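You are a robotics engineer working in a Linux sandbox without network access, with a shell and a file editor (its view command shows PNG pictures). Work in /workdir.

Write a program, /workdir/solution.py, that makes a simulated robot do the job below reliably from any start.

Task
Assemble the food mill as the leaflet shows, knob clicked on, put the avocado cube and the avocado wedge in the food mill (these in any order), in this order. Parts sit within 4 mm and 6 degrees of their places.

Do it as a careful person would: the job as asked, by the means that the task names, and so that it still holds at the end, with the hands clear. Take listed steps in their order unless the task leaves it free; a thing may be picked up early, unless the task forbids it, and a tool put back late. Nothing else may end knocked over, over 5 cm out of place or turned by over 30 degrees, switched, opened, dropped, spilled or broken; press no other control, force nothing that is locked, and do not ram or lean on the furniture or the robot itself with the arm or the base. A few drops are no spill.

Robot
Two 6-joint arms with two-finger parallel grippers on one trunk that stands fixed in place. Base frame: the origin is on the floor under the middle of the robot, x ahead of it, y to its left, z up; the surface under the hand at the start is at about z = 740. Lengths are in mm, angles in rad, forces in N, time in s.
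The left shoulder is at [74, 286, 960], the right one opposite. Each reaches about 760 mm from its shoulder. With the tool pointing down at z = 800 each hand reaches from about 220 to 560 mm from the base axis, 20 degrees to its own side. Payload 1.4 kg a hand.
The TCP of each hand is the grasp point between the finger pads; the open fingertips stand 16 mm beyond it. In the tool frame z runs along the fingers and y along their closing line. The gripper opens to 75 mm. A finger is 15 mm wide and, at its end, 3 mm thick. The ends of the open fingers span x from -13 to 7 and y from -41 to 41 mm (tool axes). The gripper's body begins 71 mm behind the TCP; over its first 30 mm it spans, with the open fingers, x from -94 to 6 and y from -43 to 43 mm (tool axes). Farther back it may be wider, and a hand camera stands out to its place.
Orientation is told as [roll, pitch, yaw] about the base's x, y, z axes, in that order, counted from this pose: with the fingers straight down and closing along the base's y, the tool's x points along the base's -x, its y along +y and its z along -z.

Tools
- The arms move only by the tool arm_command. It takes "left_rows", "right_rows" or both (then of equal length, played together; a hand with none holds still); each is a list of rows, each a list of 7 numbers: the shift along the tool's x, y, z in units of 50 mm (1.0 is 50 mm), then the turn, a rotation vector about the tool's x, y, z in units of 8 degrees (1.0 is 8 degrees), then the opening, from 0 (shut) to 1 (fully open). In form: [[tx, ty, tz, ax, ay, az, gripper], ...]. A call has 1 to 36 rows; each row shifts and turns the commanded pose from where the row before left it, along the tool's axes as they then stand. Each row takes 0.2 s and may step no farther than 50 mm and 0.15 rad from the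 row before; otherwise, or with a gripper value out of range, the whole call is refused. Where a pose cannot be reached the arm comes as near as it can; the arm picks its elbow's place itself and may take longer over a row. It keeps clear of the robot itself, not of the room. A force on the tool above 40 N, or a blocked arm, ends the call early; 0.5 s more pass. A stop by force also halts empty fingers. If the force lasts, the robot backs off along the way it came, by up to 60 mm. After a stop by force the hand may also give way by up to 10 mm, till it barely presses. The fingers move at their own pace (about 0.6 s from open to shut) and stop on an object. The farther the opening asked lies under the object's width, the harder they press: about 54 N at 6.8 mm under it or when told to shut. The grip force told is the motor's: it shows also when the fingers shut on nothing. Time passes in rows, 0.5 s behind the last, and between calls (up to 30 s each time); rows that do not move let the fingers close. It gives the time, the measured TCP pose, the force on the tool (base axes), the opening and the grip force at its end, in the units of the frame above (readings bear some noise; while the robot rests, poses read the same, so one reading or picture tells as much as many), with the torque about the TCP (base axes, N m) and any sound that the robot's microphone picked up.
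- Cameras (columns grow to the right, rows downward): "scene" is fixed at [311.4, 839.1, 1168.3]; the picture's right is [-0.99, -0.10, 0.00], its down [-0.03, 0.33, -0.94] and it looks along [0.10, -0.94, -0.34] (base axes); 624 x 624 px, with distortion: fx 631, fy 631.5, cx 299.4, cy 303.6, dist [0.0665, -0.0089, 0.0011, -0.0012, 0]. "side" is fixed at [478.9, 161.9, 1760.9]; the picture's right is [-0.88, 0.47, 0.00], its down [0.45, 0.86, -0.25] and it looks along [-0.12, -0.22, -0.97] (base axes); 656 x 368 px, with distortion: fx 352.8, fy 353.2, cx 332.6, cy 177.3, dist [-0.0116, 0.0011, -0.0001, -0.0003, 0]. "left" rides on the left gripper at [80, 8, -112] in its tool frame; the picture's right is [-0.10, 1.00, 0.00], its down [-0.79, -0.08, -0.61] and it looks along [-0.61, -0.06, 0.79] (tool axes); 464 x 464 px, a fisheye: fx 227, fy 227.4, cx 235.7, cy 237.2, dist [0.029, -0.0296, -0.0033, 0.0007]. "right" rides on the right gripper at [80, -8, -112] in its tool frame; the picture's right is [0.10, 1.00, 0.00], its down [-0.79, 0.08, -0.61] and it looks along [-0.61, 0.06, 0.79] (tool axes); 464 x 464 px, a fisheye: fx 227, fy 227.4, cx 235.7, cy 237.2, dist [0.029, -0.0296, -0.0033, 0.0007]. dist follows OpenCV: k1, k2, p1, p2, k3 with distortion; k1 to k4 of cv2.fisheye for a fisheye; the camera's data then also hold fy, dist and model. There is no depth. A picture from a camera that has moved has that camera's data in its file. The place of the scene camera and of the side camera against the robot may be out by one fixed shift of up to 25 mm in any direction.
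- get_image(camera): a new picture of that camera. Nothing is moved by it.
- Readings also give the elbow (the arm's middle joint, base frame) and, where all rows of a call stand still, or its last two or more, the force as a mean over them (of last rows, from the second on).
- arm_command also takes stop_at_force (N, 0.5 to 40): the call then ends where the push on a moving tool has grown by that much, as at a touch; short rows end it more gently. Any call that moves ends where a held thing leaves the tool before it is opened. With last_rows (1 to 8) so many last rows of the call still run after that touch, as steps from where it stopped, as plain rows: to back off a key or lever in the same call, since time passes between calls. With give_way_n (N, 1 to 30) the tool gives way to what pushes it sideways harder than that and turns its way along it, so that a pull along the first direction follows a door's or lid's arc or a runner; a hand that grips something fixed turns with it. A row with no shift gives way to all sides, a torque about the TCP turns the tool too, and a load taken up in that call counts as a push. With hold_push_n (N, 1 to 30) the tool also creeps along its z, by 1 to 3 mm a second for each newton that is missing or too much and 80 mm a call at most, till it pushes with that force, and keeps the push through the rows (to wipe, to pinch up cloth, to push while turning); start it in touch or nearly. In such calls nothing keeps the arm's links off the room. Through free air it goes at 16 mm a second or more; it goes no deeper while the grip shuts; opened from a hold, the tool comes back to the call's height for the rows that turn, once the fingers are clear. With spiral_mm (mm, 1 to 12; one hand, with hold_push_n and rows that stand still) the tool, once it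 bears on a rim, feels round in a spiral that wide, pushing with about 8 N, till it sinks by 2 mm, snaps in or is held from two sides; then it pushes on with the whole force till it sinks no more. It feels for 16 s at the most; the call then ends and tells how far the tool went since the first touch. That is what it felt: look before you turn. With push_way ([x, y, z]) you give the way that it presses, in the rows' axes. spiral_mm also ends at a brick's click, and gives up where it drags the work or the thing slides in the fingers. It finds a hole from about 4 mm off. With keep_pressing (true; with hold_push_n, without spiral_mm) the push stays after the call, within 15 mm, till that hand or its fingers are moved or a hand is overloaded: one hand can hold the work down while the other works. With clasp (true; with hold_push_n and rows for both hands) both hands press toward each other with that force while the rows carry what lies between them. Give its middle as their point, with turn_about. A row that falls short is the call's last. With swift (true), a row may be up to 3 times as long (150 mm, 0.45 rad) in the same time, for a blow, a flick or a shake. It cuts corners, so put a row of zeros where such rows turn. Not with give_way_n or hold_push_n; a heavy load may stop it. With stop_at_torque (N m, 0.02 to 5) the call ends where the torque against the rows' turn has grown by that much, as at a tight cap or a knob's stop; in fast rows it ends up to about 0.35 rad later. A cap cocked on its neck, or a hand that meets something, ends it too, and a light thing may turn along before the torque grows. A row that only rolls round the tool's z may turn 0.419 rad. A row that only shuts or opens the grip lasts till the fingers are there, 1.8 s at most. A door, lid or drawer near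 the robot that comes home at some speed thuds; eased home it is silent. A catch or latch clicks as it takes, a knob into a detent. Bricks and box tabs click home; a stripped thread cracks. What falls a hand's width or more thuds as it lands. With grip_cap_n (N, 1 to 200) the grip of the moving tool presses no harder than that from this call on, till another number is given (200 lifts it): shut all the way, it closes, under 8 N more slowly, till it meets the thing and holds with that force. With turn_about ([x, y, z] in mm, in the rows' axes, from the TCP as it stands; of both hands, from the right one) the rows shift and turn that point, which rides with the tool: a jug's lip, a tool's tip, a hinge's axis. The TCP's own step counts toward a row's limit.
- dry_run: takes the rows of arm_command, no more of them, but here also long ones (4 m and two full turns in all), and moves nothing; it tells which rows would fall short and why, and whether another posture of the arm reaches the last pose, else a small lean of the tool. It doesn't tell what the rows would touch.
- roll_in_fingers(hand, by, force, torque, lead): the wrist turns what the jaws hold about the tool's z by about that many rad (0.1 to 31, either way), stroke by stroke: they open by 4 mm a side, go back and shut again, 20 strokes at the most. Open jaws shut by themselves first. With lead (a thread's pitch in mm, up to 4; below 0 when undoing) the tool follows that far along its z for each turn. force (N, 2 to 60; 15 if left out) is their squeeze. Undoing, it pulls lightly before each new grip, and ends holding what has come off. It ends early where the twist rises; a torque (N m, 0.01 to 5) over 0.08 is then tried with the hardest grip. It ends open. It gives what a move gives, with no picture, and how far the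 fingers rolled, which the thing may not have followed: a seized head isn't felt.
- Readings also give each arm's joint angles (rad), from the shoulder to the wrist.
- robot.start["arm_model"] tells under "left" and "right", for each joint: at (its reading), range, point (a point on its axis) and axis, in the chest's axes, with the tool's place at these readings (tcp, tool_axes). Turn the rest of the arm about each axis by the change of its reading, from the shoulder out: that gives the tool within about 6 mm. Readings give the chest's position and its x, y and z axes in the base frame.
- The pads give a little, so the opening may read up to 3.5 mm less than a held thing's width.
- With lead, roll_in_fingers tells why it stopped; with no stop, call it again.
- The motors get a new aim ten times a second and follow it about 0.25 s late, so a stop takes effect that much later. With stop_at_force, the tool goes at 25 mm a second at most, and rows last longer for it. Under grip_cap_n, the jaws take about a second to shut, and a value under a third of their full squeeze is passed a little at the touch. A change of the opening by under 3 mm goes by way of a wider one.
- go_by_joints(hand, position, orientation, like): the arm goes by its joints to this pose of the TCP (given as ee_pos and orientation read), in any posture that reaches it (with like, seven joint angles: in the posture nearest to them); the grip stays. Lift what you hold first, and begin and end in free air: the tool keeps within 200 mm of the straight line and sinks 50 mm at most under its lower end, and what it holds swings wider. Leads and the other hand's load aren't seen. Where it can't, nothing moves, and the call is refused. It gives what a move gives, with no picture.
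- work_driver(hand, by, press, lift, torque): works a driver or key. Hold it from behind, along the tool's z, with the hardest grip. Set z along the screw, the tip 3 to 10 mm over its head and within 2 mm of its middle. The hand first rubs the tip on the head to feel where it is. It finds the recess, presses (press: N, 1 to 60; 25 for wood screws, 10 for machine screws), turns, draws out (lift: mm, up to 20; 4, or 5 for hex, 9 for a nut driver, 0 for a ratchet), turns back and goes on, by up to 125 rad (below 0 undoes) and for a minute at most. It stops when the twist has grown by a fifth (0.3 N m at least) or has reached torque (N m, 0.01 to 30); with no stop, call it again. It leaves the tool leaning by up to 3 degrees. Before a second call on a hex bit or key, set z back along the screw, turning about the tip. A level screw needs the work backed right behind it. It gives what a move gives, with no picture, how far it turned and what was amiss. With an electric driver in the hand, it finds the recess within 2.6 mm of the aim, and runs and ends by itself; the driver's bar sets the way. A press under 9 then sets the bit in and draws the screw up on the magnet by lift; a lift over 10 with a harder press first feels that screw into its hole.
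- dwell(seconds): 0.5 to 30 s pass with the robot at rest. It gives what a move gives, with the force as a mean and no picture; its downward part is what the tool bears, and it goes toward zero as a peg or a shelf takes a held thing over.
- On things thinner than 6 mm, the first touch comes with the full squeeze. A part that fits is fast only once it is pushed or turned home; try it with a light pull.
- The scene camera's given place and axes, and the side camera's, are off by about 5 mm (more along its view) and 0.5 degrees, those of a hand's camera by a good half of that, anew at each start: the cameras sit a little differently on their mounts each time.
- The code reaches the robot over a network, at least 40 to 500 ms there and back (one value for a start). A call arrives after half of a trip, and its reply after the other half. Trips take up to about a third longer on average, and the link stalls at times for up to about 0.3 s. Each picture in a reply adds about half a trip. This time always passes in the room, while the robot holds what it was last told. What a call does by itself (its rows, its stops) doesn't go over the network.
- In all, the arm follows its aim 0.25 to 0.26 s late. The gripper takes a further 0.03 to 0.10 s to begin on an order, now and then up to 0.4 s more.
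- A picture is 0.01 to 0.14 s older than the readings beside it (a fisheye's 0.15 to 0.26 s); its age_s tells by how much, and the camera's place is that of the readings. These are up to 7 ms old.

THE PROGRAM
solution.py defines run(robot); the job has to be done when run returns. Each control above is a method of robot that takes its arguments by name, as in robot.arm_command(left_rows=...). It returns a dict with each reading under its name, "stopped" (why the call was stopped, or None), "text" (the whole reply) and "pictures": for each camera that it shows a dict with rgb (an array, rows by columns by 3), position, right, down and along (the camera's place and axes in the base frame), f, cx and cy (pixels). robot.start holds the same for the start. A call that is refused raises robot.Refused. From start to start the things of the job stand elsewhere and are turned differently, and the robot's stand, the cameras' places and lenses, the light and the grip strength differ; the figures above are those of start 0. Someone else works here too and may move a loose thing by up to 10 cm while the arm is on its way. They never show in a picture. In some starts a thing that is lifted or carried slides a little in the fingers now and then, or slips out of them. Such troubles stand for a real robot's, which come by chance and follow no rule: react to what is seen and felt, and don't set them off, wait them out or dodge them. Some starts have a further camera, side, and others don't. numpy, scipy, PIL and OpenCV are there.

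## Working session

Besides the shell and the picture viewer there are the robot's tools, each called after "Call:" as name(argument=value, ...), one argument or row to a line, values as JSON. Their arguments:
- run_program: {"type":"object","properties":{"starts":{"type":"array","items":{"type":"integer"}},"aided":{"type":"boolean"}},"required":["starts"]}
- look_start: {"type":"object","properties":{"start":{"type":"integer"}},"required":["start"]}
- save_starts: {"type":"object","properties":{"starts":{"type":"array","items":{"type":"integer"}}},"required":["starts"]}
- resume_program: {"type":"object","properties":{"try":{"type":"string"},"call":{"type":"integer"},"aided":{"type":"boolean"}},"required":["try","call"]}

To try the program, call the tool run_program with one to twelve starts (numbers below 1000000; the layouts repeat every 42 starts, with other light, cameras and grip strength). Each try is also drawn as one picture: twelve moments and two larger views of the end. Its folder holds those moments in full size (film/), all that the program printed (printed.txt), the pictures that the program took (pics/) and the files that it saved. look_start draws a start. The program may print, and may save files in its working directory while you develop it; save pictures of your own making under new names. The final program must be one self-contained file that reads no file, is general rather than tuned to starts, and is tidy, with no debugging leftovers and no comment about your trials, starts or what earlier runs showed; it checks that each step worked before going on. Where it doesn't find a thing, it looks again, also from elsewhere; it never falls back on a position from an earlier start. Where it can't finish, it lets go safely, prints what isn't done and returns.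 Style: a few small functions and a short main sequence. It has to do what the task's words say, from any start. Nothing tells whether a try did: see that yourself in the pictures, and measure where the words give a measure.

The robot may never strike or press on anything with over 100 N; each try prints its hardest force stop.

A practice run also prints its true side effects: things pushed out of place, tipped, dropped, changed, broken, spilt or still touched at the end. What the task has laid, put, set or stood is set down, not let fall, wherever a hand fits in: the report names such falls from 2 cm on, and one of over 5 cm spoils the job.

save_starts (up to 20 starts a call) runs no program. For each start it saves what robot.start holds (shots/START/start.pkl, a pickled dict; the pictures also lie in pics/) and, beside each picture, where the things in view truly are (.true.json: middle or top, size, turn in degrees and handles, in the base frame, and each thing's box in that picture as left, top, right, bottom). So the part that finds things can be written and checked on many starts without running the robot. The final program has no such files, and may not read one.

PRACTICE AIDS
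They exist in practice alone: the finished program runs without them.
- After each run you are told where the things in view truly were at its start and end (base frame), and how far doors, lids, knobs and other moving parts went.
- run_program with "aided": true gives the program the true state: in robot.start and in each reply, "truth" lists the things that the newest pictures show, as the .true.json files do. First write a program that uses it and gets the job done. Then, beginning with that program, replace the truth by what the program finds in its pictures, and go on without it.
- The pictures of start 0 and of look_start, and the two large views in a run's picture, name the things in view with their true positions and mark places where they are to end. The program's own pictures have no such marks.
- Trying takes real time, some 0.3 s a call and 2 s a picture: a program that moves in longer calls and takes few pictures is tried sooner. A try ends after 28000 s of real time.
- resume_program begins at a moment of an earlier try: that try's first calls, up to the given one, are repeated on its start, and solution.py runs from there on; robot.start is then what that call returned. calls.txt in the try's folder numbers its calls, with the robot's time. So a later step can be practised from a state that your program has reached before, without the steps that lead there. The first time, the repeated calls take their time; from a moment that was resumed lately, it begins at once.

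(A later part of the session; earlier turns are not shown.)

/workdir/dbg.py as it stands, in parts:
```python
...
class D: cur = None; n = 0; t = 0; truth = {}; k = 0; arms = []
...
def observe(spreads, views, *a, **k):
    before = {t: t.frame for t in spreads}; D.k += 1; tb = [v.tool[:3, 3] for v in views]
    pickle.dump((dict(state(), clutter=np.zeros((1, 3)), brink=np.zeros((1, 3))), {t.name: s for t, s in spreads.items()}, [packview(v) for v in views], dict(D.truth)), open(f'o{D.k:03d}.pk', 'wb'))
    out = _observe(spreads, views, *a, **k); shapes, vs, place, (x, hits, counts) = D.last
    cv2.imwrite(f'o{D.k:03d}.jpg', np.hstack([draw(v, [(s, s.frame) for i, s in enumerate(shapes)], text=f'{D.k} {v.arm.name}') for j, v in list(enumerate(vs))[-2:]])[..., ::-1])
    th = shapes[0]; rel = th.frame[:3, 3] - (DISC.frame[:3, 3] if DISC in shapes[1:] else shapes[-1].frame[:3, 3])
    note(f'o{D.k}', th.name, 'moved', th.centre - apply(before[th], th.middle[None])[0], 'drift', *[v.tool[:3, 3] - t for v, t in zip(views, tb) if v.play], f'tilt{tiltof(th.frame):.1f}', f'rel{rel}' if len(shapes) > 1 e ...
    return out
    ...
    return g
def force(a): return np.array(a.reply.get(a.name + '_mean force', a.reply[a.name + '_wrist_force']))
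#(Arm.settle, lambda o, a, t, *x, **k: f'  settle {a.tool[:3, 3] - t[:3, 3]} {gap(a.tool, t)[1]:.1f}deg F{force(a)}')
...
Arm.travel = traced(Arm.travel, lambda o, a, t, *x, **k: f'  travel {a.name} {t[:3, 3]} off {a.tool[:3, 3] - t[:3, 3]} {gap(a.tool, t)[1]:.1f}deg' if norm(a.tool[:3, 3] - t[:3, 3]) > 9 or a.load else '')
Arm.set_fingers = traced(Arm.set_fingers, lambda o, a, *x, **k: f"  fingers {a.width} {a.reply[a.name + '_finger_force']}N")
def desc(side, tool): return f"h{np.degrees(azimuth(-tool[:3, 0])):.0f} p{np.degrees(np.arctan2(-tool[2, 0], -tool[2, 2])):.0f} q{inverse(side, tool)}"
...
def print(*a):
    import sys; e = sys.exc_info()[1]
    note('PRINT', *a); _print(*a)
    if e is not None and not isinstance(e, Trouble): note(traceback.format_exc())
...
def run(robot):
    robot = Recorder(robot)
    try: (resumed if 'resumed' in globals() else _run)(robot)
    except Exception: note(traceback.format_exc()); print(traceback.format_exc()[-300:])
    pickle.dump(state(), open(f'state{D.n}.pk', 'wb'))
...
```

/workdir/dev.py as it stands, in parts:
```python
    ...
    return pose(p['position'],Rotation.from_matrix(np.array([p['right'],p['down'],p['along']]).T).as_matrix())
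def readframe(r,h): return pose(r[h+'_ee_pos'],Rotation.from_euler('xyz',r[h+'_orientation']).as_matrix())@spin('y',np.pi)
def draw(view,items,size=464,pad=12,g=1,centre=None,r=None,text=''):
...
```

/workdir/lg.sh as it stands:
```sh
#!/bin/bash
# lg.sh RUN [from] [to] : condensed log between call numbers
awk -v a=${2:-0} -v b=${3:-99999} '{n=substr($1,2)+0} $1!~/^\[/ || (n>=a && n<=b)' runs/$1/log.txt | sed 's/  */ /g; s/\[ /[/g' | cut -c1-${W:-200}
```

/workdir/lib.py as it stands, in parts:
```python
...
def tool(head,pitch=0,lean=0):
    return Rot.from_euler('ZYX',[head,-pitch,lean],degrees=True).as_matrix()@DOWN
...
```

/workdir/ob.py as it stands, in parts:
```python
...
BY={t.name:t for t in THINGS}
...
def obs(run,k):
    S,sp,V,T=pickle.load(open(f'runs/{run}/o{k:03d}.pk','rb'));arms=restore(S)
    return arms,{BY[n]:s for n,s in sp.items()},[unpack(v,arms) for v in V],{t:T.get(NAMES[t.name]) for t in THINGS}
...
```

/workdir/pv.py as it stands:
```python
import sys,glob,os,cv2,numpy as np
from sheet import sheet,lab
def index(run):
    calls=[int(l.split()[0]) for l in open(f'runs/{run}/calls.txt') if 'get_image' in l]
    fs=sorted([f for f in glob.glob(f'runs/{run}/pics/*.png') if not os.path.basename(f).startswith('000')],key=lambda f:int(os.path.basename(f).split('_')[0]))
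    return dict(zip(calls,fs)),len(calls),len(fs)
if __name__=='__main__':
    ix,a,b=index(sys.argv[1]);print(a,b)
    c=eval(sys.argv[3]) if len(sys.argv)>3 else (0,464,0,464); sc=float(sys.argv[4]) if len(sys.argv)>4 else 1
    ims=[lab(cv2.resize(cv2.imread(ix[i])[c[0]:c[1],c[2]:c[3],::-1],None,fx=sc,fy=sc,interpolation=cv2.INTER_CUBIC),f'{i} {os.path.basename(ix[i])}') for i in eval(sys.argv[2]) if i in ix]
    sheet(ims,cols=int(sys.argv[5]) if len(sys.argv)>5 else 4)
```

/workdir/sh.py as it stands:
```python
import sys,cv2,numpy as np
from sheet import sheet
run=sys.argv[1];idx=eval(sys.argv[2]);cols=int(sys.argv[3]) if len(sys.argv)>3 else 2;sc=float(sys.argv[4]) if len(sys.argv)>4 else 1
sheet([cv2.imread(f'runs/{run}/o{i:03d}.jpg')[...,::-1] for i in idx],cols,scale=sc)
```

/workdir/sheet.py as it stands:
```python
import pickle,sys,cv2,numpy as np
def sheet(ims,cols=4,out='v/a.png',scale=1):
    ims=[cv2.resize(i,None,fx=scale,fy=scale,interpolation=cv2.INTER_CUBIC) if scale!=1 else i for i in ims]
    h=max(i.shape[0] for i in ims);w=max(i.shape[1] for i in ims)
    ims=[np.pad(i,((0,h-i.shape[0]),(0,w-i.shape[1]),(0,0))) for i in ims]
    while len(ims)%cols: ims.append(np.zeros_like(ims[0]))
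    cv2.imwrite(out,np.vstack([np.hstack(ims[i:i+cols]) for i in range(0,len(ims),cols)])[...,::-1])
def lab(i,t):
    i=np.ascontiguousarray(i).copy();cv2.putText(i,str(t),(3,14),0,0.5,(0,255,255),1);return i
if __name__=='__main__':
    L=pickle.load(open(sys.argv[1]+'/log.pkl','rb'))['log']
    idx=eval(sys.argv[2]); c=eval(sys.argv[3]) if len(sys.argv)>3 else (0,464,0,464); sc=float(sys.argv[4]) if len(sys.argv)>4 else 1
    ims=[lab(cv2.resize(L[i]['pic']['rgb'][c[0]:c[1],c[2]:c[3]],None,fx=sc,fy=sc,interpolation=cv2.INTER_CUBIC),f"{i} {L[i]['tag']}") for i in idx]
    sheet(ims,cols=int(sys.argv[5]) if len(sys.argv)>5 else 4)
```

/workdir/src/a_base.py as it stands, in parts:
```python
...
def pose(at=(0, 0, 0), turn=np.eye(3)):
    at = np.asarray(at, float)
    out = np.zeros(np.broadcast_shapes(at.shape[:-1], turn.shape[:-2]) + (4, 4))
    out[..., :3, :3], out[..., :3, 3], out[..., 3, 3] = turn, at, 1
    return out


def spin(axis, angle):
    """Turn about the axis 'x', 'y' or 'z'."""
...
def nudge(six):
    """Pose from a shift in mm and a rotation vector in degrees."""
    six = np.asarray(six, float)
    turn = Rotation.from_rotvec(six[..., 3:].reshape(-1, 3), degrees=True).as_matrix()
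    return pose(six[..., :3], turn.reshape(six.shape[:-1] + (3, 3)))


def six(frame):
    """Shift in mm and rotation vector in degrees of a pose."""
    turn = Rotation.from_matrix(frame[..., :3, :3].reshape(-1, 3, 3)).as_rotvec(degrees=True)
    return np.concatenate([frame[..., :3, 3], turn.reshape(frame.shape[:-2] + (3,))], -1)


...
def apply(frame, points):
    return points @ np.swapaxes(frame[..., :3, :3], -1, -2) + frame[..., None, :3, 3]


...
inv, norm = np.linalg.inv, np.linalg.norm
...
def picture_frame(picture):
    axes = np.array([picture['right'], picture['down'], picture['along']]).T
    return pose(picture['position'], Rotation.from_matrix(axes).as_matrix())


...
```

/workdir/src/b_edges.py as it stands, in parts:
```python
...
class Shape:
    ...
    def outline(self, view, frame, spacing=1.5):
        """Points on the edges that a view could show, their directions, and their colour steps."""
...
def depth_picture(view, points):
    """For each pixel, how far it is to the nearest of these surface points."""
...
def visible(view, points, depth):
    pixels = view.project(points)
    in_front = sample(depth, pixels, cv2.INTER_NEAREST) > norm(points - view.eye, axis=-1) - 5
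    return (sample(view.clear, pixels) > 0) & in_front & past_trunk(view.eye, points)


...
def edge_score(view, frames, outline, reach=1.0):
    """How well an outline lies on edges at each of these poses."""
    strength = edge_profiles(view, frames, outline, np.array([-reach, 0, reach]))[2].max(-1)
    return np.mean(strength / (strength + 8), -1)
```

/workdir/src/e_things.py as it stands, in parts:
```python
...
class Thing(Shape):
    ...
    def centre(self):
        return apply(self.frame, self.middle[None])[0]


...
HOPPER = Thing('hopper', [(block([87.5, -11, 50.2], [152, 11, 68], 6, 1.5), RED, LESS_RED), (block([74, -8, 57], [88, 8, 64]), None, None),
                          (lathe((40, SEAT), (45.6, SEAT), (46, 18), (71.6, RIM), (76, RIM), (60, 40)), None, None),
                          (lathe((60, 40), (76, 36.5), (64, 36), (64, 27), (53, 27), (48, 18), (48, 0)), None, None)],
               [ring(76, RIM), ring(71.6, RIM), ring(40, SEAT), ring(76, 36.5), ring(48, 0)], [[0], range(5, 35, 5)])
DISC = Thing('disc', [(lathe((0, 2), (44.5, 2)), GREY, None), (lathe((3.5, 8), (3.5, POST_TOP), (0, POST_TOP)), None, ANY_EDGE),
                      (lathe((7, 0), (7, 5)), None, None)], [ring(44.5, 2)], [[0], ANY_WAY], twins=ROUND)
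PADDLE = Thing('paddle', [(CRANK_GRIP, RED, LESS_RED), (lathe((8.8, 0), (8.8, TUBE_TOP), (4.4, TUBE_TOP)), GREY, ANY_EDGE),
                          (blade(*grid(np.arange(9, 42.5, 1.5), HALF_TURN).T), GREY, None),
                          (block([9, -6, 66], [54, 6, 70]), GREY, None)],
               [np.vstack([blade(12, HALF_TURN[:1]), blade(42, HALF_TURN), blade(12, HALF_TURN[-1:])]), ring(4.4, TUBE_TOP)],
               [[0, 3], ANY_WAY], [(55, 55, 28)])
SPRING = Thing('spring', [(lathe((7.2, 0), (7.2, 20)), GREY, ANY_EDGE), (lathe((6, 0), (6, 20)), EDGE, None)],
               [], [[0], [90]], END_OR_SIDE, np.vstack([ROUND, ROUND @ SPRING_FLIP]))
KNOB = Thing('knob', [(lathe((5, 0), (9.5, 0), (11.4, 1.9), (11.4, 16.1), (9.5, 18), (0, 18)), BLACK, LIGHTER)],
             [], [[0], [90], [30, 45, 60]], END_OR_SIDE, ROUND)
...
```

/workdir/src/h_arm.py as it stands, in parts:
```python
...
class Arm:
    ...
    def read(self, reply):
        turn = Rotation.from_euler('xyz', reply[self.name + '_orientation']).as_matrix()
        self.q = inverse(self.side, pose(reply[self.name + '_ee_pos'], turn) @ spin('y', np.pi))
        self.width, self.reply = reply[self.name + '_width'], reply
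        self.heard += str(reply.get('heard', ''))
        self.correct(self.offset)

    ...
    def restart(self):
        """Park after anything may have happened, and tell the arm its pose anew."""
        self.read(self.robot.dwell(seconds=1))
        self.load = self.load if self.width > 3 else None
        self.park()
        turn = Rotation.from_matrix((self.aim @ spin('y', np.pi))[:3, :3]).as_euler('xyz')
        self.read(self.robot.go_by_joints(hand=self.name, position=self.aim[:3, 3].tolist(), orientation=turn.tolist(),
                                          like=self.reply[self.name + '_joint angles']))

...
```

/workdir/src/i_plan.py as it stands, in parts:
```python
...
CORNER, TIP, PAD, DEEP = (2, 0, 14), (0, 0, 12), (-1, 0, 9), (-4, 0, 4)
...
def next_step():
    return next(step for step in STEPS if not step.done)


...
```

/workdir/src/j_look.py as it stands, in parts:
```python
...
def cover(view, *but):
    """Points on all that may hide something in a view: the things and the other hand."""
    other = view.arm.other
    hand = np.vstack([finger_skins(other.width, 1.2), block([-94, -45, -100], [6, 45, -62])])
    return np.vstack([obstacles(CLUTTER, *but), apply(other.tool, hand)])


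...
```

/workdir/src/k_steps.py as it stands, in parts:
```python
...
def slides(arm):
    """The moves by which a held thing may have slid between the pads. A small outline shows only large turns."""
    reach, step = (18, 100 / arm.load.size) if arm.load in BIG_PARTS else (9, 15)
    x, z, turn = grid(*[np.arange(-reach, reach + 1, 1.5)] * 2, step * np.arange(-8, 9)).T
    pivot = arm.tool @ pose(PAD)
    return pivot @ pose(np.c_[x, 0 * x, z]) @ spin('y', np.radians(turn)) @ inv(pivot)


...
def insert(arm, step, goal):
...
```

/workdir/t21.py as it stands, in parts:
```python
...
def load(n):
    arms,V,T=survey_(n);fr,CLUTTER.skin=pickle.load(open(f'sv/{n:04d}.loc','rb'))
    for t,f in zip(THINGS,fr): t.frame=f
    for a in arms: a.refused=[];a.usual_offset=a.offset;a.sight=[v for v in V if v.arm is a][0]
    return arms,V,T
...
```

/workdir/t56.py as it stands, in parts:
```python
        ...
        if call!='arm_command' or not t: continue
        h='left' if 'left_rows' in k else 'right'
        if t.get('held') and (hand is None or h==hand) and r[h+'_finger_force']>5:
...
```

View /workdir/v/a.png

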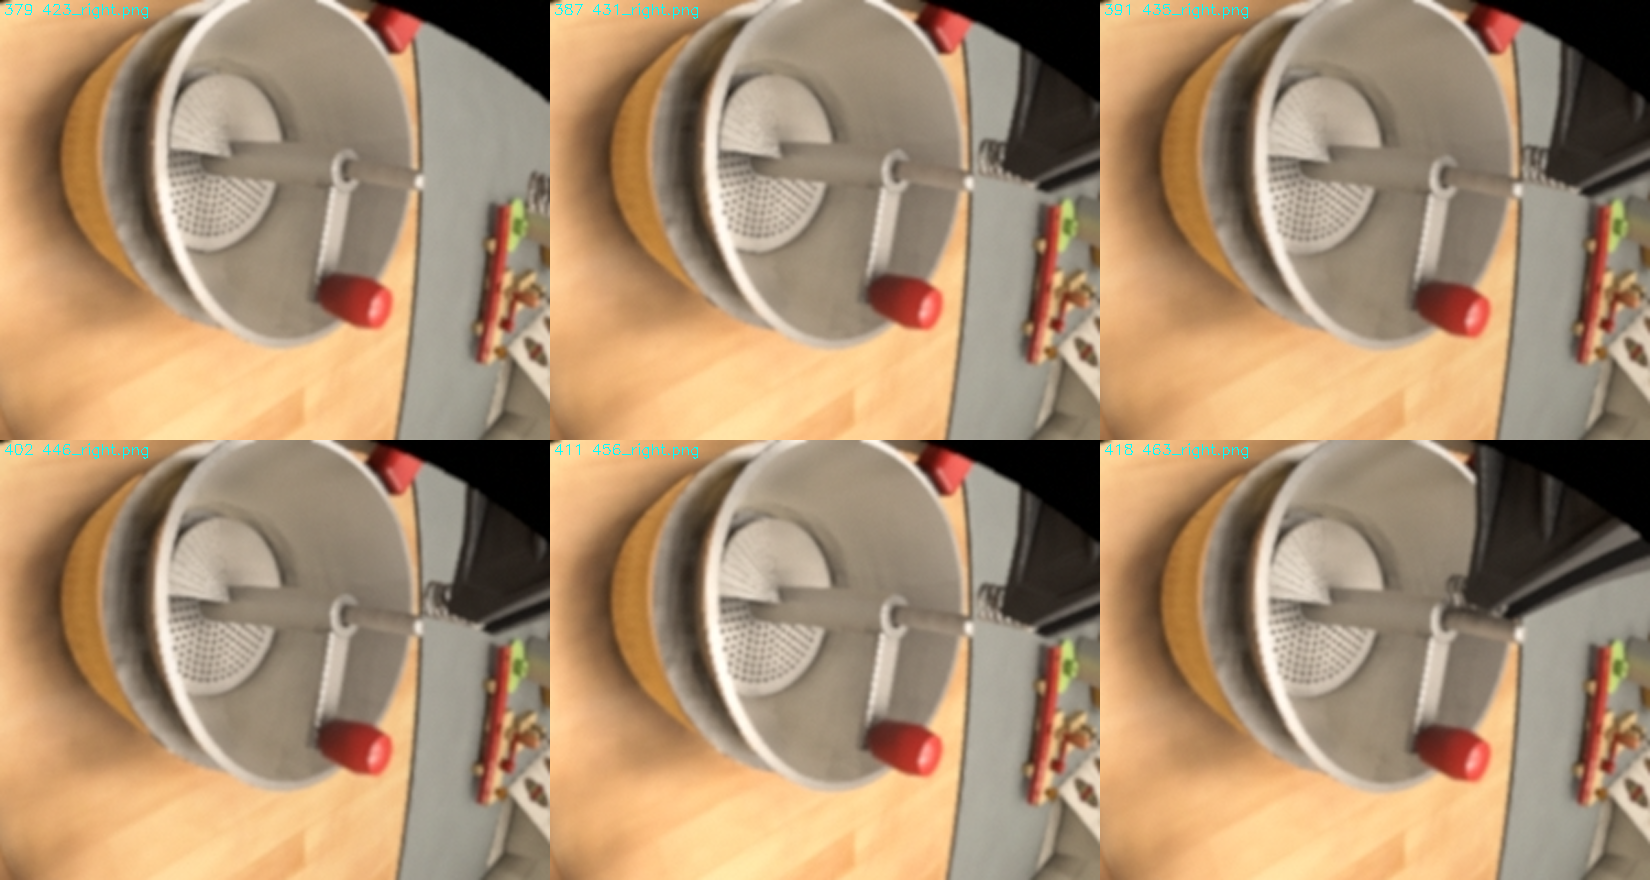

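```bash
cd /workdir; cat ob.py; cat runs/038_start233/pics/422_left.json; echo; cat t46.py
```

```text
from dev import *
ORDER = [BASIN, HOPPER, DISH, BOARD, DISC, PADDLE, WEDGE, CUBE, KNOB, SPRING]
NAMES=dict(zip([t.name for t in ORDER],['yellow pudding basin','mill hopper','blue tasting dish','oak peg board','sieve disc','crank paddle','avocado wedge','avocado cube','lock knob','coil spring']))
BY={t.name:t for t in THINGS}
def unpack(d,arms):
    v=View.__new__(View);v.__dict__.update(d);v.arm=arms[d['arm']=='right'];v.rgb=cv2.imdecode(d['rgb'],-1);v.clear=cv2.imdecode(d['clear'],-1);return v
def restore(S):
    arms=[Arm.__new__(Arm),Arm.__new__(Arm)]
    for t,f in zip(ORDER,S['frames']): t.frame=f
    CLUTTER.skin=S['clutter'];CLUTTER.brink=S.get('brink',np.zeros((1,3)))
    for s,d in zip(STEPS,S.get('done',[])): s.done=d
    for a,d,o in zip(arms,S['arms'],arms[::-1]):
        a.__dict__.update(d);a.other=o;a.load=BY.get(d['load']);a.sight=d.get('sight') and unpack(d['sight'],arms)
        if 'tool' not in d: a.correct(a.offset)
    return arms
def obs(run,k):
    S,sp,V,T=pickle.load(open(f'runs/{run}/o{k:03d}.pk','rb'));arms=restore(S)
    return arms,{BY[n]:s for n,s in sp.items()},[unpack(v,arms) for v in V],{t:T.get(NAMES[t.name]) for t in THINGS}
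def state(run,n=None):
    if n is None: n=max(int(f.split('state')[1][:-3]) for f in glob.glob(f'runs/{run}/state*.pk'))
    return restore(pickle.load(open(f'runs/{run}/state{n}.pk','rb')))
def rectified(view,centre,half=100,size=800):
    """upright pinhole picture towards centre"""
    z=unit(centre-view.eye);x=unit(np.cross(z,UP));y=np.cross(z,x);u=np.linspace(-half,half,size)
    P=centre+u[None,:,None]*x+u[:,None,None]*y
    im=cv2.remap(view.rgb,view.project(P).astype(np.float32),None,cv2.INTER_CUBIC);d=norm(centre-view.eye)
    def proj(p): q=p-view.eye;return (np.stack([q@x,q@y],-1)/(q@z)[...,None]*d+half)*(size-1)/2/half
    return im,proj
def dots(im,p,col=(0,255,0),r=3):
    for u in p: cv2.circle(im,(int(u[0]*4),int(u[1]*4)),r,col,-1,cv2.LINE_AA,2)
def survey_(name):
    S,V,T=pickle.load(open(name if '/' in str(name) else f'sv/{int(name):04d}.pk','rb'));arms=restore(S)
    V=[dict(v,play=0.8) for v in V]
    return arms,[unpack(v,arms) for v in V],{t:T.get(NAMES[t.name]) for t in THINGS}|{n:t for n,t in T.items() if n not in NAMES.values()}
SV=sorted(int(f[3:7]) for f in glob.glob('sv/????.pk'))
def tiltof(F): return np.degrees(np.arccos(np.clip(F[2,2],-1,1)))
def align_truth(T):
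    """rigid planar map from truth to the survey's frame"""
    A=np.array([T[t]['centre'][:2] for t in (BASIN,DISH,DISC,CUBE,WEDGE)]);B=np.array([t.centre[:2] for t in (BASIN,DISH,DISC,CUBE,WEDGE)])
    a,b=A-A.mean(0),B-B.mean(0);ang=np.arctan2((a[:,0]*b[:,1]-a[:,1]*b[:,0]).sum(),(a*b).sum())
    return pose([*B.mean(0),0])@spin('z',ang)@pose([*-A.mean(0),0])
{"position": [271.6, -18.3, 882.2], "right": [0.3034, 0.9438, 0.1309], "down": [-0.4484, 0.0201, 0.8936], "along": [0.8408, -0.3298, 0.4294], "f": 227.0, "cx": 235.7, "cy": 237.2, "fy": 227.4, "dist": [0.029, -0.0296, -0.0033, 0.0007], "model": "fisheye", "age_s": 0.177}
from ob import *
from multiprocessing import Pool
def desc(tool): return f"h{np.degrees(azimuth(-tool[:3, 0])):.0f}p{np.degrees(np.arctan2(-tool[2, 0], -tool[2, 2])):.0f}"
def job(n):
    cv2.setNumThreads(1);arms,V,T=survey_(n);t0=time.time()
    for a in arms: a.refused=[]
    for t in THINGS: t.frame=None
    for s in STEPS: s.done=False
    CLUTTER.skin=np.zeros((1,3));vol=Volume(V)
    try: locate(vol,False)
    except Trouble as e: return f'{n} {e}'
    M=align_truth(T);out=f'{n} {time.time()-t0:.0f}s bare={"bare" in vol.__dict__} '+' '.join(f"{t.name.split()[-1][:3]}{norm(t.centre-apply(M,np.array([T[t]['centre']],float))[0]):.0f}" for t in THINGS)
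    for s in STEPS[1:]:
        if shut_in(arms,s):
            arm,g=choose_grip(arms,s);out+=f' SHUT {s.thing.name} {arm.name} {desc(s.thing.frame@g)} {plan.cost:.1f}'
    return out+f' {time.time()-t0:.0f}s'
if __name__=='__main__':
    with Pool(2) as p:
        for l in p.imap(job,[int(a) if a.isdigit() else a for a in sys.argv[1:]] or SV): print(l,flush=True)
```

```bash
cd /workdir; cat dev.py; cat > replay.py <<'E'
"""replay.py RUN lastcall [stops]: run the dev build on a finished try's pictures"""
import sys,os,json,glob,subprocess
sys.path.insert(0,'/workdir')
from pv import index
run_,last=sys.argv[1],int(sys.argv[2]);stops=eval(sys.argv[3]) if len(sys.argv)>3 else []
ix=index(run_)[0];ix={k:'/workdir/'+v for k,v in ix.items()}
os.makedirs(f'/workdir/runs/rp_{run_}',exist_ok=True);os.chdir(f'/workdir/runs/rp_{run_}')
exec('\n\n'.join(open(f).read() for f in sorted(glob.glob(f'/workdir/{os.environ.get("SRC","src")}/*.py')))+'\n'+open('/workdir/dbg.py').read())
def pic(f): return dict(json.load(open(f[:-3]+'json')),rgb=cv2.imread(f)[...,::-1].copy())
STATED={'left':None,'right':None}
class End(BaseException): pass
class Robot:
    class Refused(Exception): pass
    def __init__(s):
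        s.todo=sorted(ix);s.at=0;s.w={'left':75.,'right':75.};s.tool={};s.mount={}
        P={n:pic(f'/workdir/runs/{run_}/pics/000_{n}.png') for n in s.w}
        for n,sg in(('left',1),('right',-1)):
            s.mount[n]=picture_frame(dict(position=[80,8*sg,-112],right=[-.1*sg,1,0],down=[-.79,-.08*sg,-.61],along=[-.61,-.06*sg,.79]))
            s.tool[n]=picture_frame(P[n])@inv(s.mount[n])
        s.start=dict(s.reply(),pictures=P)
    def reply(s,**k):
        r=dict(stopped=None,text='',t=s.at);r.update(k)
        for n,T in s.tool.items():
            r.update({n+'_ee_pos':T[:3,3],n+'_orientation':Rotation.from_matrix((T@spin('y',np.pi))[:3,:3]).as_euler('xyz'),n+'_width':s.w[n],n+'_joint angles':[0]*7,n+'_wrist_force':[0,0,0],n+'_finger_force':0})
        return r
    def dwell(s,**k): return s.reply()
    def go_by_joints(s,**k): return s.reply()
    def dry_run(s,**k): return s.reply()
    def arm_command(s,**k):
        n='left' if 'left_rows' in k else 'right';arm=D.arms[n=='right'];T=arm.aim
        for r in k[n+'_rows']: T=T@nudge(np.array(r[:6])*[50,50,50,8,8,8])
        s.tool[n]=T;o=r[6]*75
        s.w[n]=o if o else {HOPPER:21.5,DISC:6.5,PADDLE:17,SPRING:14,KNOB:22}.get(next_step().thing,24)
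        if stops and s.at>=stops[0] and len(k[n+'_rows'])>12:
            stops.pop(0);s.w[n]=0;return s.reply(stopped='left the tool')
        return s.reply(heard='snap')
    def get_image(s,camera):
        s.at=s.todo.pop(0)
        if s.at>last: raise End
        assert camera in os.path.basename(ix[s.at]),(camera,s.at)
        p=pic(ix[s.at]);s.tool[camera]=picture_frame(p)@inv(s.mount[camera]);D.n=s.at-1
        return s.reply(pictures={camera:p})
try: run(Robot())
except End: pass
E
export OMP_NUM_THREADS=1 OPENBLAS_NUM_THREADS=1; time python3 replay.py 038_start233 424 "[112,172]"; W=220 ./lg.sh rp_038_start233 335 | grep -v shift
```

```text
import glob,pickle,json,time,sys
for f in sorted(glob.glob('/workdir/src/*.py')): exec(compile(open(f).read(),f,'exec'))
from sheet import sheet,lab
np.set_printoptions(precision=2,suppress=True,linewidth=200)
def picframe(p):
    return pose(p['position'],Rotation.from_matrix(np.array([p['right'],p['down'],p['along']]).T).as_matrix())
def readframe(r,h): return pose(r[h+'_ee_pos'],Rotation.from_euler('xyz',r[h+'_orientation']).as_matrix())@spin('y',np.pi)
def draw(view,items,size=464,pad=12,g=1,centre=None,r=None,text=''):
    D=depth_picture(view,np.vstack([np.zeros((0,3))]+[apply(f,s.skin) for s,f in items if isinstance(s,Shape)]))
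    P=[apply(f,s.outline(view,f,2.0)[:,:3] if isinstance(s,Shape) else s) for s,f in items]
    P=[view.project(p[visible(view,p,D)] if isinstance(s,Shape) else p) for p,(s,f) in zip(P,items)]
    A=np.vstack(P) if sum(map(len,P)) else np.array([[0,0],[464,464.]])
    c=(A.min(0)+A.max(0))/2 if centre is None else np.array(centre,float);r=r or min(232,(A.max(0)-A.min(0)).max()/2+pad);k=size/2/r
    M=np.array([[k,0,size/2-k*c[0]],[0,k,size/2-k*c[1]]])
    im=cv2.warpAffine((255*(view.rgb/255.)**g).astype(np.uint8),M,(size,size),flags=cv2.INTER_CUBIC)
    for p,col in zip(P,[(0,255,0),(0,80,255),(255,0,255),(0,255,255),(255,255,0),(255,0,0),(255,255,255)]*3):
        for u in p@M[:,:2].T+M[:,2]: cv2.circle(im,(int(u[0]*4),int(u[1]*4)),3,col,-1,cv2.LINE_AA,2)
    return lab(im,text)
Trouble: the right arm stopped: left the tool.
Trouble: the right arm stopped: left the tool.
Trouble: the spring does not come over its place.
 "<string>", line 1290, in tour
  File "<string>", line 1054, in look
  File "<string>", line 1736, in call
  File "/workdir/replay.py", line 40, in get_image
    assert camera in os.path.basename(ix[s.at]),(camera,s.at)
           ^^^^^^^^^^^^^^^^^^^^^^^^^^^^^^^^^^^^
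AssertionError: ('right', 422)

[335 331s] fingers 75.0 0N
[335 331s] ==== DO spring
[335 331s] GRIP spring right h46 p50 q[0.2 1.3 0.9 0.2 1.1 -0.4] 19.5
[337 331s] approach True right [678.9 -119.1 756.8] off [0. 0. 0.] trunk 398
[338 338s] best_move spring [-0.5 -1.7 -2.8] 0deg
[338 338s] o36 spring moved [1.6 2.2 0.7] drift tilt90.0 z744.2 spr0.48(63) 
[341 341s] o37 spring moved [0. 0.7 -0.2] drift [-0.3 0.3 0. ] tilt90.0 z744.0 spr0.47(63)/0.58(45) 
[345 344s] fingers 14 0N
[348 344s] GOAL rest [508.3 42.2 747.2] h-10 p40 q[0.8 1.1 1.1 0.5 2.1 0.8] 11.0
[350 344s] approach True right [503.1 53.3 759.4] off [0. 0. -0.] trunk 187
[358 344s] fingers 26.0 0N
[362 344s] fingers 75.0 0N
[362 344s] GRIP spring left h80 p-10 q[0.3 1.1 1.1 0.9 1.4 1.7] 2.6
[364 344s] approach True left [511.5 60.5 759. ] off [-0. -0. 0.] trunk 288
[363 363s] best_move spring [0. 0. 0.] 0deg
[363 363s] o38 spring moved [-0.4 -1. -0.7] drift tilt90.0 z746.5 spr0.73(51) 
[366 366s] o39 spring moved [-0. -0.5 -2.5] drift [-0.1 -0.6 -0.1] tilt90.0 z744.0 spr0.66(50)/0.63(65) 
[369 369s] o40 spring moved [0.2 0.6 -1.4] drift [0. -0.1 0. ] [0.1 0.3 0.1] tilt90.0 z742.7 spr0.76(50)/0.65(64)/0.60(71) 
[370 369s] fingers 14 0N
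[373 369s] GOAL mill [390.7 -92.9 857.8] h-70 p80 q[0.7 0.6 2.3 -1.1 1.1 -0.1] 1.1
[375 369s] approach True left [386.2 -80.6 875.8] off [-0. 0. -0.] trunk 146
[377 369s] WATCHER [281.9 -233.8 923.2] q[0.1 -0.5 2.5 0.6 1.4 1.2] room 88
[379 379s] best_move basin [0. -1.5 0. ] 0deg
[379 379s] best_move spring [-0.2 0.1 -1.5] 0deg
[379 379s] o41 spring moved [-1.9 0.9 -2.4] drift [0.6 0. -1.2] [-0.9 -0.4 0.6] tilt0.5 rel[-5.4 4. 140.6] spr0.51(46)/0.48(48) pad0.38(193)/0.51(252) 
[383 383s] o42 spring moved [0.4 0.3 -0.1] drift [1.1 0.1 0.1] [-0.1 0.3 0.2] tilt0.4 rel[-9.2 4.2 114.4] spr0.52(46)/0.37(44) pad0.46(124)/0.52(253) 
[387 387s] o43 spring moved [-0.1 -0.3 0.1] drift [-0. -0.3 0.3] [-0.1 0.1 -0. ] tilt0.3 rel[-9. 3.8 105.9] spr0.52(46)/0.47(42) pad0.49(106)/0.52(250) 
[391 391s] o44 spring moved [-0.7 1.2 -0.5] drift [-0.5 1.2 0.2] [-0.1 0.1 0. ] tilt2.4 rel[-6.6 1.7 103.5] spr0.55(48)/0.48(41) pad0.52(87)/0.18(252) 
[394 394s] best_move basin [0. 0. 0.] 0deg
[394 394s] best_move spring [2. -0.8 2.6] 0deg
[394 394s] o45 spring moved [-1.1 0.3 -0.9] drift [-0.2 -0.2 0.5] [-1.4 -0.4 0.5] tilt4.0 rel[-13.2 11.9 122.6] spr0.50(46)/0.45(44) pad0.42(127)/0.52(243) 
[398 398s] o46 spring moved [-1.2 -0.9 0.3] drift [-1.1 -0.9 0.4] [-0.3 0.1 -0. ] tilt0.4 rel[-9.7 1.5 117.5] spr0.54(46)/0.40(43) pad0.47(125)/0.50(241) 
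[402 402s] o47 spring moved [0.6 0.1 -0.6] drift [1. 0. -0.] [0. 0. 0.] tilt0.5 rel[-8.7 5.7 103.8] spr0.46(47)/0.39(43) pad0.59(98)/0.50(243) 
[407 407s] o48 spring moved [0.6 0.9 0.4] drift [0.4 0.9 0. ] [-0.1 0. 0. ] tilt0.4 rel[-7.7 4.8 114.2] spr0.52(46)/0.34(43) pad0.50(118)/0.52(243) 
[411 411s] o49 spring moved [0.3 -0. 0. ] drift [0.7 -0.2 0.2] [0. 0. 0.] tilt0.1 rel[-8.7 3.9 105.8] spr0.53(45)/0.46(43) pad0.61(104)/0.52(245) 
[418 418s] o50 spring moved [1.3 0.4 -0.3] drift [1.6 0.3 0.2] [-0.2 0.1 0. ] tilt1.0 rel[-6.5 2.8 74.2] spr0.90(11)/0.16(30) pad0.00(0)/0.31(236) 
[419 418s] PRINT Trouble: the spring does not come over its place.
[422 418s] fingers 75.0 0N
[425 418s] travel left [290. 400. 1000.] off [0. -0. 0.] 0.0deg
[427 418s] Traceback (most recent call last):
 File "<string>", line 1833, in run
 File "<string>", line 1711, in run
 File "<string>", line 1307, in survey
 File "<string>", line 1290, in tour
 File "<string>", line 1054, in look
 File "<string>", line 1736, in call
 File "/workdir/replay.py", line 40, in get_image
 assert camera in os.path.basename(ix[s.at]),(camera,s.at)
 ^^^^^^^^^^^^^^^^^^^^^^^^^^^^^^^^^^^^
AssertionError: ('right', 422)

[427 418s] PRINT "<string>", line 1290, in tour
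 File "<string>", line 1054, in look
 File "<string>", line 1736, in call
 File "/workdir/replay.py", line 40, in get_image
 assert camera in os.path.basename(ix[s.at]),(camera,s.at)
 ^^^^^^^^^^^^^^^^^^^^^^^^^^^^^^^^^^^^
AssertionError: ('right', 422)

[427 418s] Traceback (most recent call last):
 File "<string>", line 1833, in run
 File "<string>", line 1711, in run
 File "<string>", line 1307, in survey
 File "<string>", line 1290, in tour
 File "<string>", line 1054, in look
 File "<string>", line 1736, in call
 File "/workdir/replay.py", line 40, in get_image
 assert camera in os.path.basename(ix[s.at]),(camera,s.at)
 ^^^^^^^^^^^^^^^^^^^^^^^^^^^^^^^^^^^^
AssertionError: ('right', 422)

real	5m25.915s
user	5m13.127s
sys	0m16.196s
```

```bash
cd /workdir; export OMP_NUM_THREADS=1 OPENBLAS_NUM_THREADS=1; cat > t60.py <<'E'
from ob import *
for k in (41,45):
    arms,sp,V,T=obs('rp_038_start233',k);arm=[a for a in arms if a.load][0];th=arm.load
    print('hold',six(arm.hold),'mid in tool',apply(arm.hold,th.middle[None]))
    moves=slides(arm);centre=th.centre
    drift=norm(apply(moves,centre[None])[:,0]-centre,axis=1)+norm(six(moves)[:,3:],axis=1)/2
    S=[]
    for view in V:
        depth=depth_picture(view,cover(view))
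        points,ways,edges=np.hsplit(th.outline(view,th.frame),3)
        o=np.hstack([apply(th.frame,points),ways@th.frame[:3,:3].T,edges]);o=o[visible(view,o[:,:3],depth)]
        S.append(edge_score(view,moves,o))
    sc=S[0]+S[1]-0.02*drift
    loc=six(inv(arm.tool@pose(PAD))@moves@arm.tool@pose(PAD))
    for i in np.argsort(-sc)[:10]: print(loc[i],S[0][i].round(2),S[1][i].round(2),sc[i].round(3))
E
python3 t60.py; python3 sh.py rp_038_start233 "[41,43,45,49]" 2 1
```

```text
hold [ 15.47   0.    16.02 -60.18 -85.95  50.51] mid in tool [[ 5.62  0.   14.28]]
[ 0. -0. -0.  0. -0.  0.] 0.59 0.43 1.012
[ 0.  -0.  -1.5  0.  -0.   0. ] 0.53 0.45 0.957
[ 1.5 -0.  -1.5  0.  -0.   0. ] 0.52 0.46 0.94
[-1.5 -0.   1.5  0.  -0.   0. ] 0.6 0.35 0.909
[-3. -0.  6.  0. -0.  0.] 0.6 0.44 0.905
[ 1.5 -0.  -3.   0.  -0.   0. ] 0.54 0.43 0.896
[-1.5 -0.   3.   0.  -0.   0. ] 0.6 0.36 0.891
[-4.5 -0.   7.5  0.  -0.   0. ] 0.62 0.43 0.88
[ 0. -0. -3.  0. -0.  0.] 0.49 0.45 0.877
[ 0.  -0.   1.5  0.  -0.   0. ] 0.54 0.37 0.873
hold [ 19.94  -0.13  12.81 -60.22 -85.9   50.42] mid in tool [[10.1  -0.12 11.08]]
[-0. -0.  0.  0. -0.  0.] 0.56 0.45 1.01
[-0.  -0.   1.5  0.  -0.   0. ] 0.6 0.39 0.966
[-0.  -0.  -1.5  0.  -0.   0. ] 0.52 0.47 0.961
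[-1.5 -0.   0.   0.  -0.   0. ] 0.5 0.44 0.916
[-1.5 -0.  -1.5  0.  -0.   0. ] 0.49 0.47 0.915
[ 1.5 -0.   0.   0.  -0.   0. ] 0.57 0.35 0.888
[-3. -0.  0.  0. -0.  0.] 0.49 0.44 0.871
[-1.5 -0.   1.5  0.  -0.   0. ] 0.55 0.36 0.87
[  1.5  -0.   -3.    0.  -15.    0. ] 0.59 0.45 0.866
[-3.  -0.  -1.5  0.  -0.   0. ] 0.47 0.47 0.864
```

View /workdir/v/a.png

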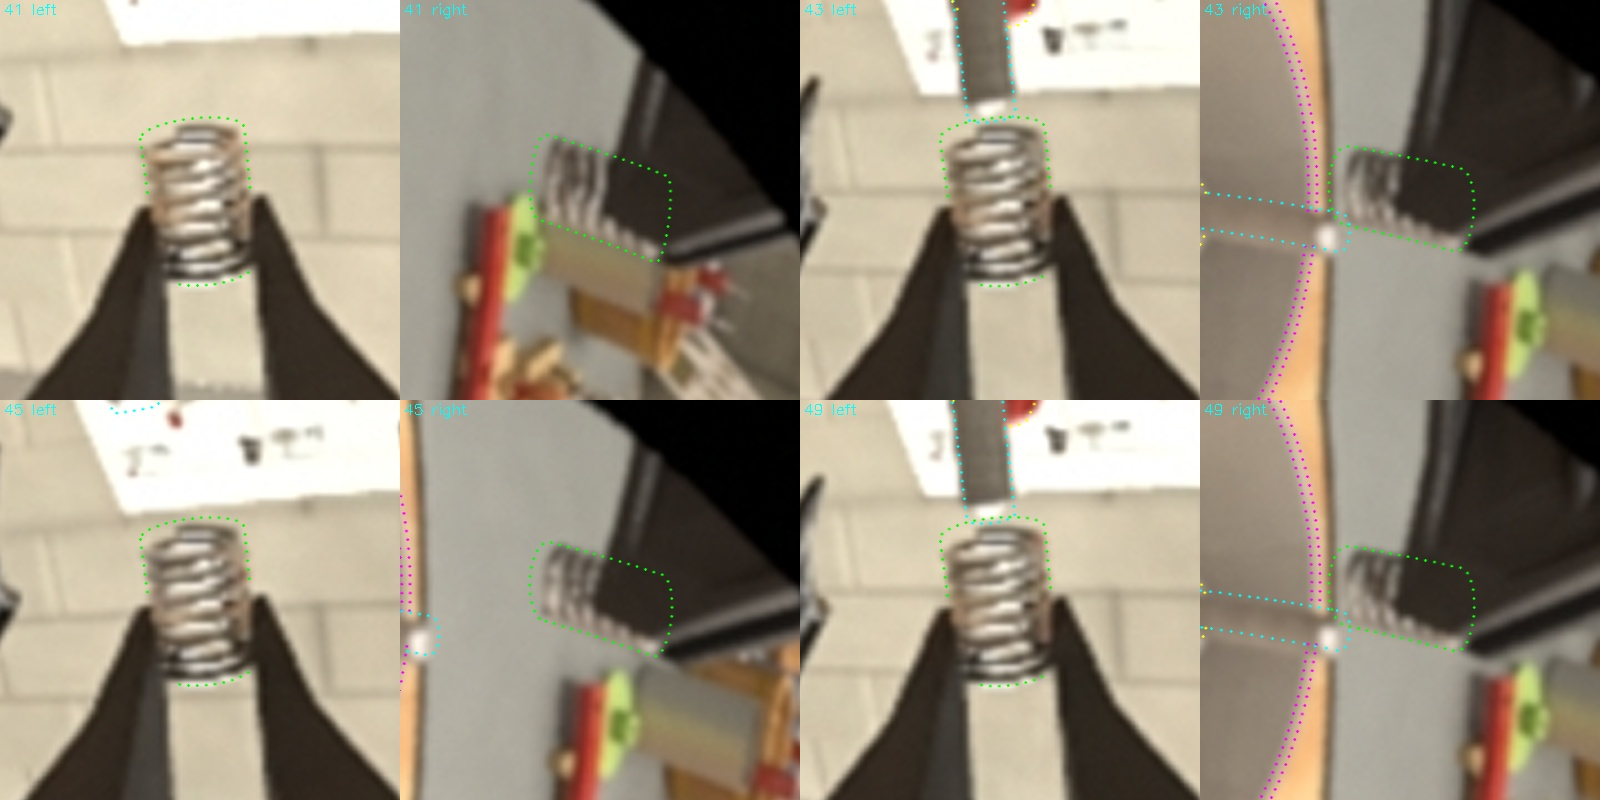

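Call:
save_starts(
  starts=[233,215],
)

```text
shots/233: start.pkl, pics/000_scene.true.json, pics/000_right.true.json, pics/000_left.true.json, pics/000_side.true.json
shots/215: start.pkl, pics/000_scene.true.json, pics/000_right.true.json, pics/000_left.true.json, pics/000_side.true.json
```

```bash
cd /workdir; export OMP_NUM_THREADS=1 OPENBLAS_NUM_THREADS=1; cat > t61.py <<'E'
from ob import *
import re,collections
R=collections.defaultdict(list)
for d in sorted(glob.glob('runs/03[0-7]_start*')):
    run=d[5:]
    try: L=open(d+'/log.txt').read().split('\n')
    except: continue
    seq=[]
    for l in L:
        m=re.search(r'\] o(\d+) (.*?) moved',l)
        if 'GRIP' in l: seq=[];R_=None;name=re.search(r'GRIP (.*?) (left|right)',l).group(1);R[name].append((run,seq))
        if m and R: seq.append(int(m.group(1)))
for name in ('spring','knob','avocado cube','disc','paddle'):
    rows=[]
    for run,seq in R[name]:
        zs=[];holds=[];th=BY[name];tz=None
        for k in seq:
            try: arms,sp,V,T=obs(run,k)
            except Exception as e: break
            if list(sp)[0] is not th: continue
            a=[a for a in arms if a.load]
            if a: holds.append(apply(a[0].hold,th.middle[None])[0])
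            elif len(sp)==1 and T[th]: zs.append(th.centre[2]-T[th]['centre'][2])
        if len(holds)>2 and len(zs)>2: rows.append(np.r_[zs[:3],holds[0],holds[-1]-holds[0]]); 
        if name=='spring' and len(holds)>2 and len(zs)>2: print(run,rows[-1].round(1))
    rows=np.array(rows);print(name,len(rows),'mean',rows.mean(0).round(1),'sd',rows.std(0).round(1))
E
time python3 t61.py
```

```text
030_start1 [-0.3 -0.7 -2.   4.1  0.  18.9  0.   0.1 -3.6]
030_start2 [ 3.7  3.1  3.1  4.4  0.  17.2 -0.1 -0.1 -1.6]
030_start28 [-1.  -1.1 -2.   7.9  0.  15.6  0.1 -0.  -2. ]
030_start38 [-0.9 -1.4  0.1  6.4  0.  19.1  0.5  0.1 -2.4]
030_start4 [-1.  -1.7 -2.2  5.8  0.  15.6 -2.   0.   1.1]
030_start7 [-0.2 -1.5 -2.1  8.3  0.  14.9 -0.7 -0.  -0.6]
031_start13 [-0.6 -1.  -3.2  5.2  0.  15.4 -1.1  0.1 -0.9]
031_start28 [-0.3 -0.6 -1.7  5.2  0.  16.3  0.8 -0.1 -2.9]
032_start10 [-1.8 -1.9 -1.6  2.8  0.  14.2 -1.4 -0.1  0.3]
032_start49 [-0.3 -1.3 -1.5  1.3  0.  16.6 -1.  -0.1 -1.6]
032_start7 [-1.2 -1.9 -2.   7.7  0.  15.1 -1.1 -0.1 -0.6]
032_start9 [-0.4 -0.9 -1.8  1.5  0.  15.6 -0.1 -0.2 -0.7]
034_start12 [ 1.5  0.9 -0.6 -0.8  0.  18.2  0.3  0.1 -0.9]
034_start14 [-0.7 -1.2 -1.2  2.8  0.  13.7 -2.8 -0.2 -0.9]
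034_start15 [ 1.6  1.3 -0.4  5.   0.  17.   3.4 -0.1 -1.3]
034_start16 [-1.  -1.6 -2.2  3.   0.  17.2 -1.7  0.2 -1.7]
034_start17 [-0.4 -1.1 -2.6  2.7  0.  18.1  0.7  0.2 -2.6]
034_start18 [ 1.1  0.9 -0.1  1.2  0.  17.5  0.1  0.2 -1.9]
034_start20 [-0.4 -0.9 -1.   3.8  0.  19.1  0.8  0.1 -3.7]
035_start19 [ 0.2 -0.1  0.2 -0.4  0.  17.1  0.9 -0.1 -2.8]
035_start21 [-0.9 -0.3 -3.2  0.4  0.  16.9  0.8 -0.1 -3.1]
035_start22 [-1.1 -1.8 -1.9  0.3  0.  16.8  1.5  0.2 -2.6]
035_start24 [-0.2 -0.5 -1.2 -1.4  0.  18.8  0.7  0.1 -2.7]
035_start26 [-1.4 -1.8 -1.1  4.6  0.  16.5  0.4  0.   0.8]
035_start30 [ 2.3  1.9  1.9  5.2  0.  16.9  0.8  0.1 -1. ]
035_start31 [-0.2 -0.2 -1.8  1.5  0.  17.1 -0.4  0.1 -2.7]
035_start32 [-0.8 -1.3 -0.7  5.1  0.  17.2 -3.8  0.1  0.4]
036_start33 [-0.4 -0.7 -2.2 -1.5  0.  17.3  0.8 -0.  -1.2]
036_start34 [ 3.1  2.7  1.7  3.5  0.  16.6  0.4  0.1 -2.1]
036_start36 [-1.7 -1.4 -4.5  2.7  0.  14.9 -0.8  0.1 -5.9]
036_start37 [-0.4 -1.2 -2.4  5.1  0.  17.6 -0.2  0.  -1.8]
036_start40 [-0.8 -0.8 -1.  -1.6  0.  18.6  4.   0.2 -3.6]
036_start41 [-0.3 -1.1 -1.6  6.5  0.  15.  -1.2  0.1 -0.6]
037_start14 [-1.2 -1.5 -0.9  4.   0.  15.8 -3.2  0.1 -2.3]
037_start31 [-0.6 -0.8 -1.2  0.8  0.  17.9  1.3  0.2 -4.3]
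037_start35 [-0.8 -1.1 -2.2  1.6  0.  16.   0.5  0.  -1.8]
037_start39 [-0.4 -1.3 -2.2  3.7  0.  17.8 -1.9 -0.3 -3.8]
spring 37 mean [-0.2 -0.6 -1.3  3.2  0.  16.8 -0.1  0.  -1.9] sd [1.2 1.2 1.4 2.6 0.  1.4 1.5 0.1 1.5]
knob 34 mean [-1.1 -1.1 -1.3  1.8 -0.  13.7 -0.5  0.   0.1] sd [1.2 1.2 1.5 1.7 0.  1.5 0.7 0.1 1.6]
avocado cube 35 mean [-1.1 -1.3 -1.3 -1.2  0.  11.4 -0.3 -0.   0.2] sd [0.8 0.8 1.2 1.4 0.  1.2 1.6 0.1 1.4]
disc 38 mean [ 0.8  3.1  2.8 21.1 -0.  37.4 -0.6  0.1  1.8] sd [0.8 0.9 1.  6.8 0.  5.3 0.6 0.1 0.9]
paddle 38 mean [ 0.1  0.4  0.7 -0.3 -2.  10.6  0.   0.   0.6] sd [ 1.1  1.2  1.4 18.5  9.1  4.6  1.2  0.7  1.5]
real	1m6.974s
user	0m49.714s
sys	0m2.811s
```

```bash
cd /workdir; export OMP_NUM_THREADS=1 OPENBLAS_NUM_THREADS=1; grep -h MOVED runs/0[23]*/log.txt | wc -l; for d in runs/0[23]*; do [ -f $d/log.txt ] && grep -H MOVED $d/log.txt; done | sed 's/runs.//; s/.log.txt//; s/  */ /g' | python3 -c "
import sys,re
import numpy as np
for l in sys.stdin:
    v=np.array(re.search(r'\[([^\[]*)\]\s*$',l).group(1).split(),float)
    if np.hypot(*v[:2])>25: print(l.strip())
" | head -50; ls -d runs/0[23]*start* | wc -l
cat > t62.py <<'E'
from ob import *
import re,collections
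from multiprocessing import Pool
R=collections.defaultdict(list)
for d in sorted(glob.glob('runs/03[0-7]_start*'))+['runs/rp_038_start233']:
    run=d[5:];seq=[]
    for l in open(d+'/log.txt').read().split('\n'):
        m=re.search(r'\] o(\d+) (.*?) moved',l)
        if 'GRIP' in l: seq=[];name=re.search(r'GRIP (.*?) (left|right)',l).group(1);R[name].append((run,seq))
        if m and m.group(2)==name if m and R else 0: seq.append(int(m.group(1)))
def job(a):
    name,run,seq=a;th=BY[name];cv2.setNumThreads(1)
    if len(seq)<6: return
    try:
        arms,sp,V,T=obs(run,seq[3]);arm=[a for a in arms if a.load][0];h0=apply(arm.hold,th.middle[None])[0]
        arms,sp,V,T=obs(run,seq[5]);arm=[a for a in arms if a.load][0];h1=apply(arm.hold,th.middle[None])[0]
        obs(run,seq[0]);f0=th.frame
    except Exception: return
    out=[];ref=None
    for zs in (None,3,1.5,0.8,0.3):
        arms,sp,V,T=obs(run,seq[2])
        if len(V)!=3: return
        if zs is None: observe(sp,V,-1);ref=th.centre;continue
        th.frame=f0
        for n in (1,2,3):
            for v in V[:n]: v.play=0.6
            V[n-1].play=0
            s=np.array(list(sp.values())[0]);s[2]=zs
            observe({th:s},V[:n],-1)
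        d=V[-1].tool[:3,:3].T@(th.centre-ref)
        out.append((h0+d-h1)[[0,2]])
    return np.ravel(out)
if __name__=='__main__':
  with Pool(2) as p:
    for name in ('spring','knob','avocado cube','paddle','disc','hopper'):
        rows=np.array([r for r in p.map(job,[(name,*x) for x in R[name]]) if r is not None])
        print(name,len(rows),'\n mean',rows.mean(0).round(1),'\n sd  ',rows.std(0).round(1),'\n max ',abs(rows).max(0).round(1),flush=True)
E
time python3 t62.py
```

```text
33
029_start11:[301 589s] MOVED avocado wedge [ 25. 40. -31.]
030_start28:[384 874s] MOVED lock knob [ 40. -56. 0.]
030_start38:[92 208s] MOVED sieve disc [-15. 65. 0.]
031_start7:[142 432s] MOVED lock knob [-5. 60. 0.]
032_start10:[46 137s] MOVED mill hopper [-70. -63. 0.]
034_start12:[48 140s] MOVED mill hopper [ -6. -58. 0.]
034_start19:[90 233s] MOVED sieve disc [-11. 67. 0.]
034_start20:[251 489s] MOVED lock knob [-15. -53. 0.]
035_start24:[71 198s] MOVED mill hopper [ 67. -11. 0.]
036_start40:[92 211s] MOVED sieve disc [ 4. 73. 0.]
037_start31:[91 217s] MOVED sieve disc [-14. 70. 0.]
71Traceback (most recent call last):
  File "/workdir/t62.py", line 7, in <module>
    for l in open(d+'/log.txt').read().split('\n'):
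             ~~~~^^^^^^^^^^^^^^
FileNotFoundError: [Errno 2] No such file or directory: 'runs/033_start9/log.txt'

real	0m0.896s
user	0m0.737s
sys	0m0.130s
```

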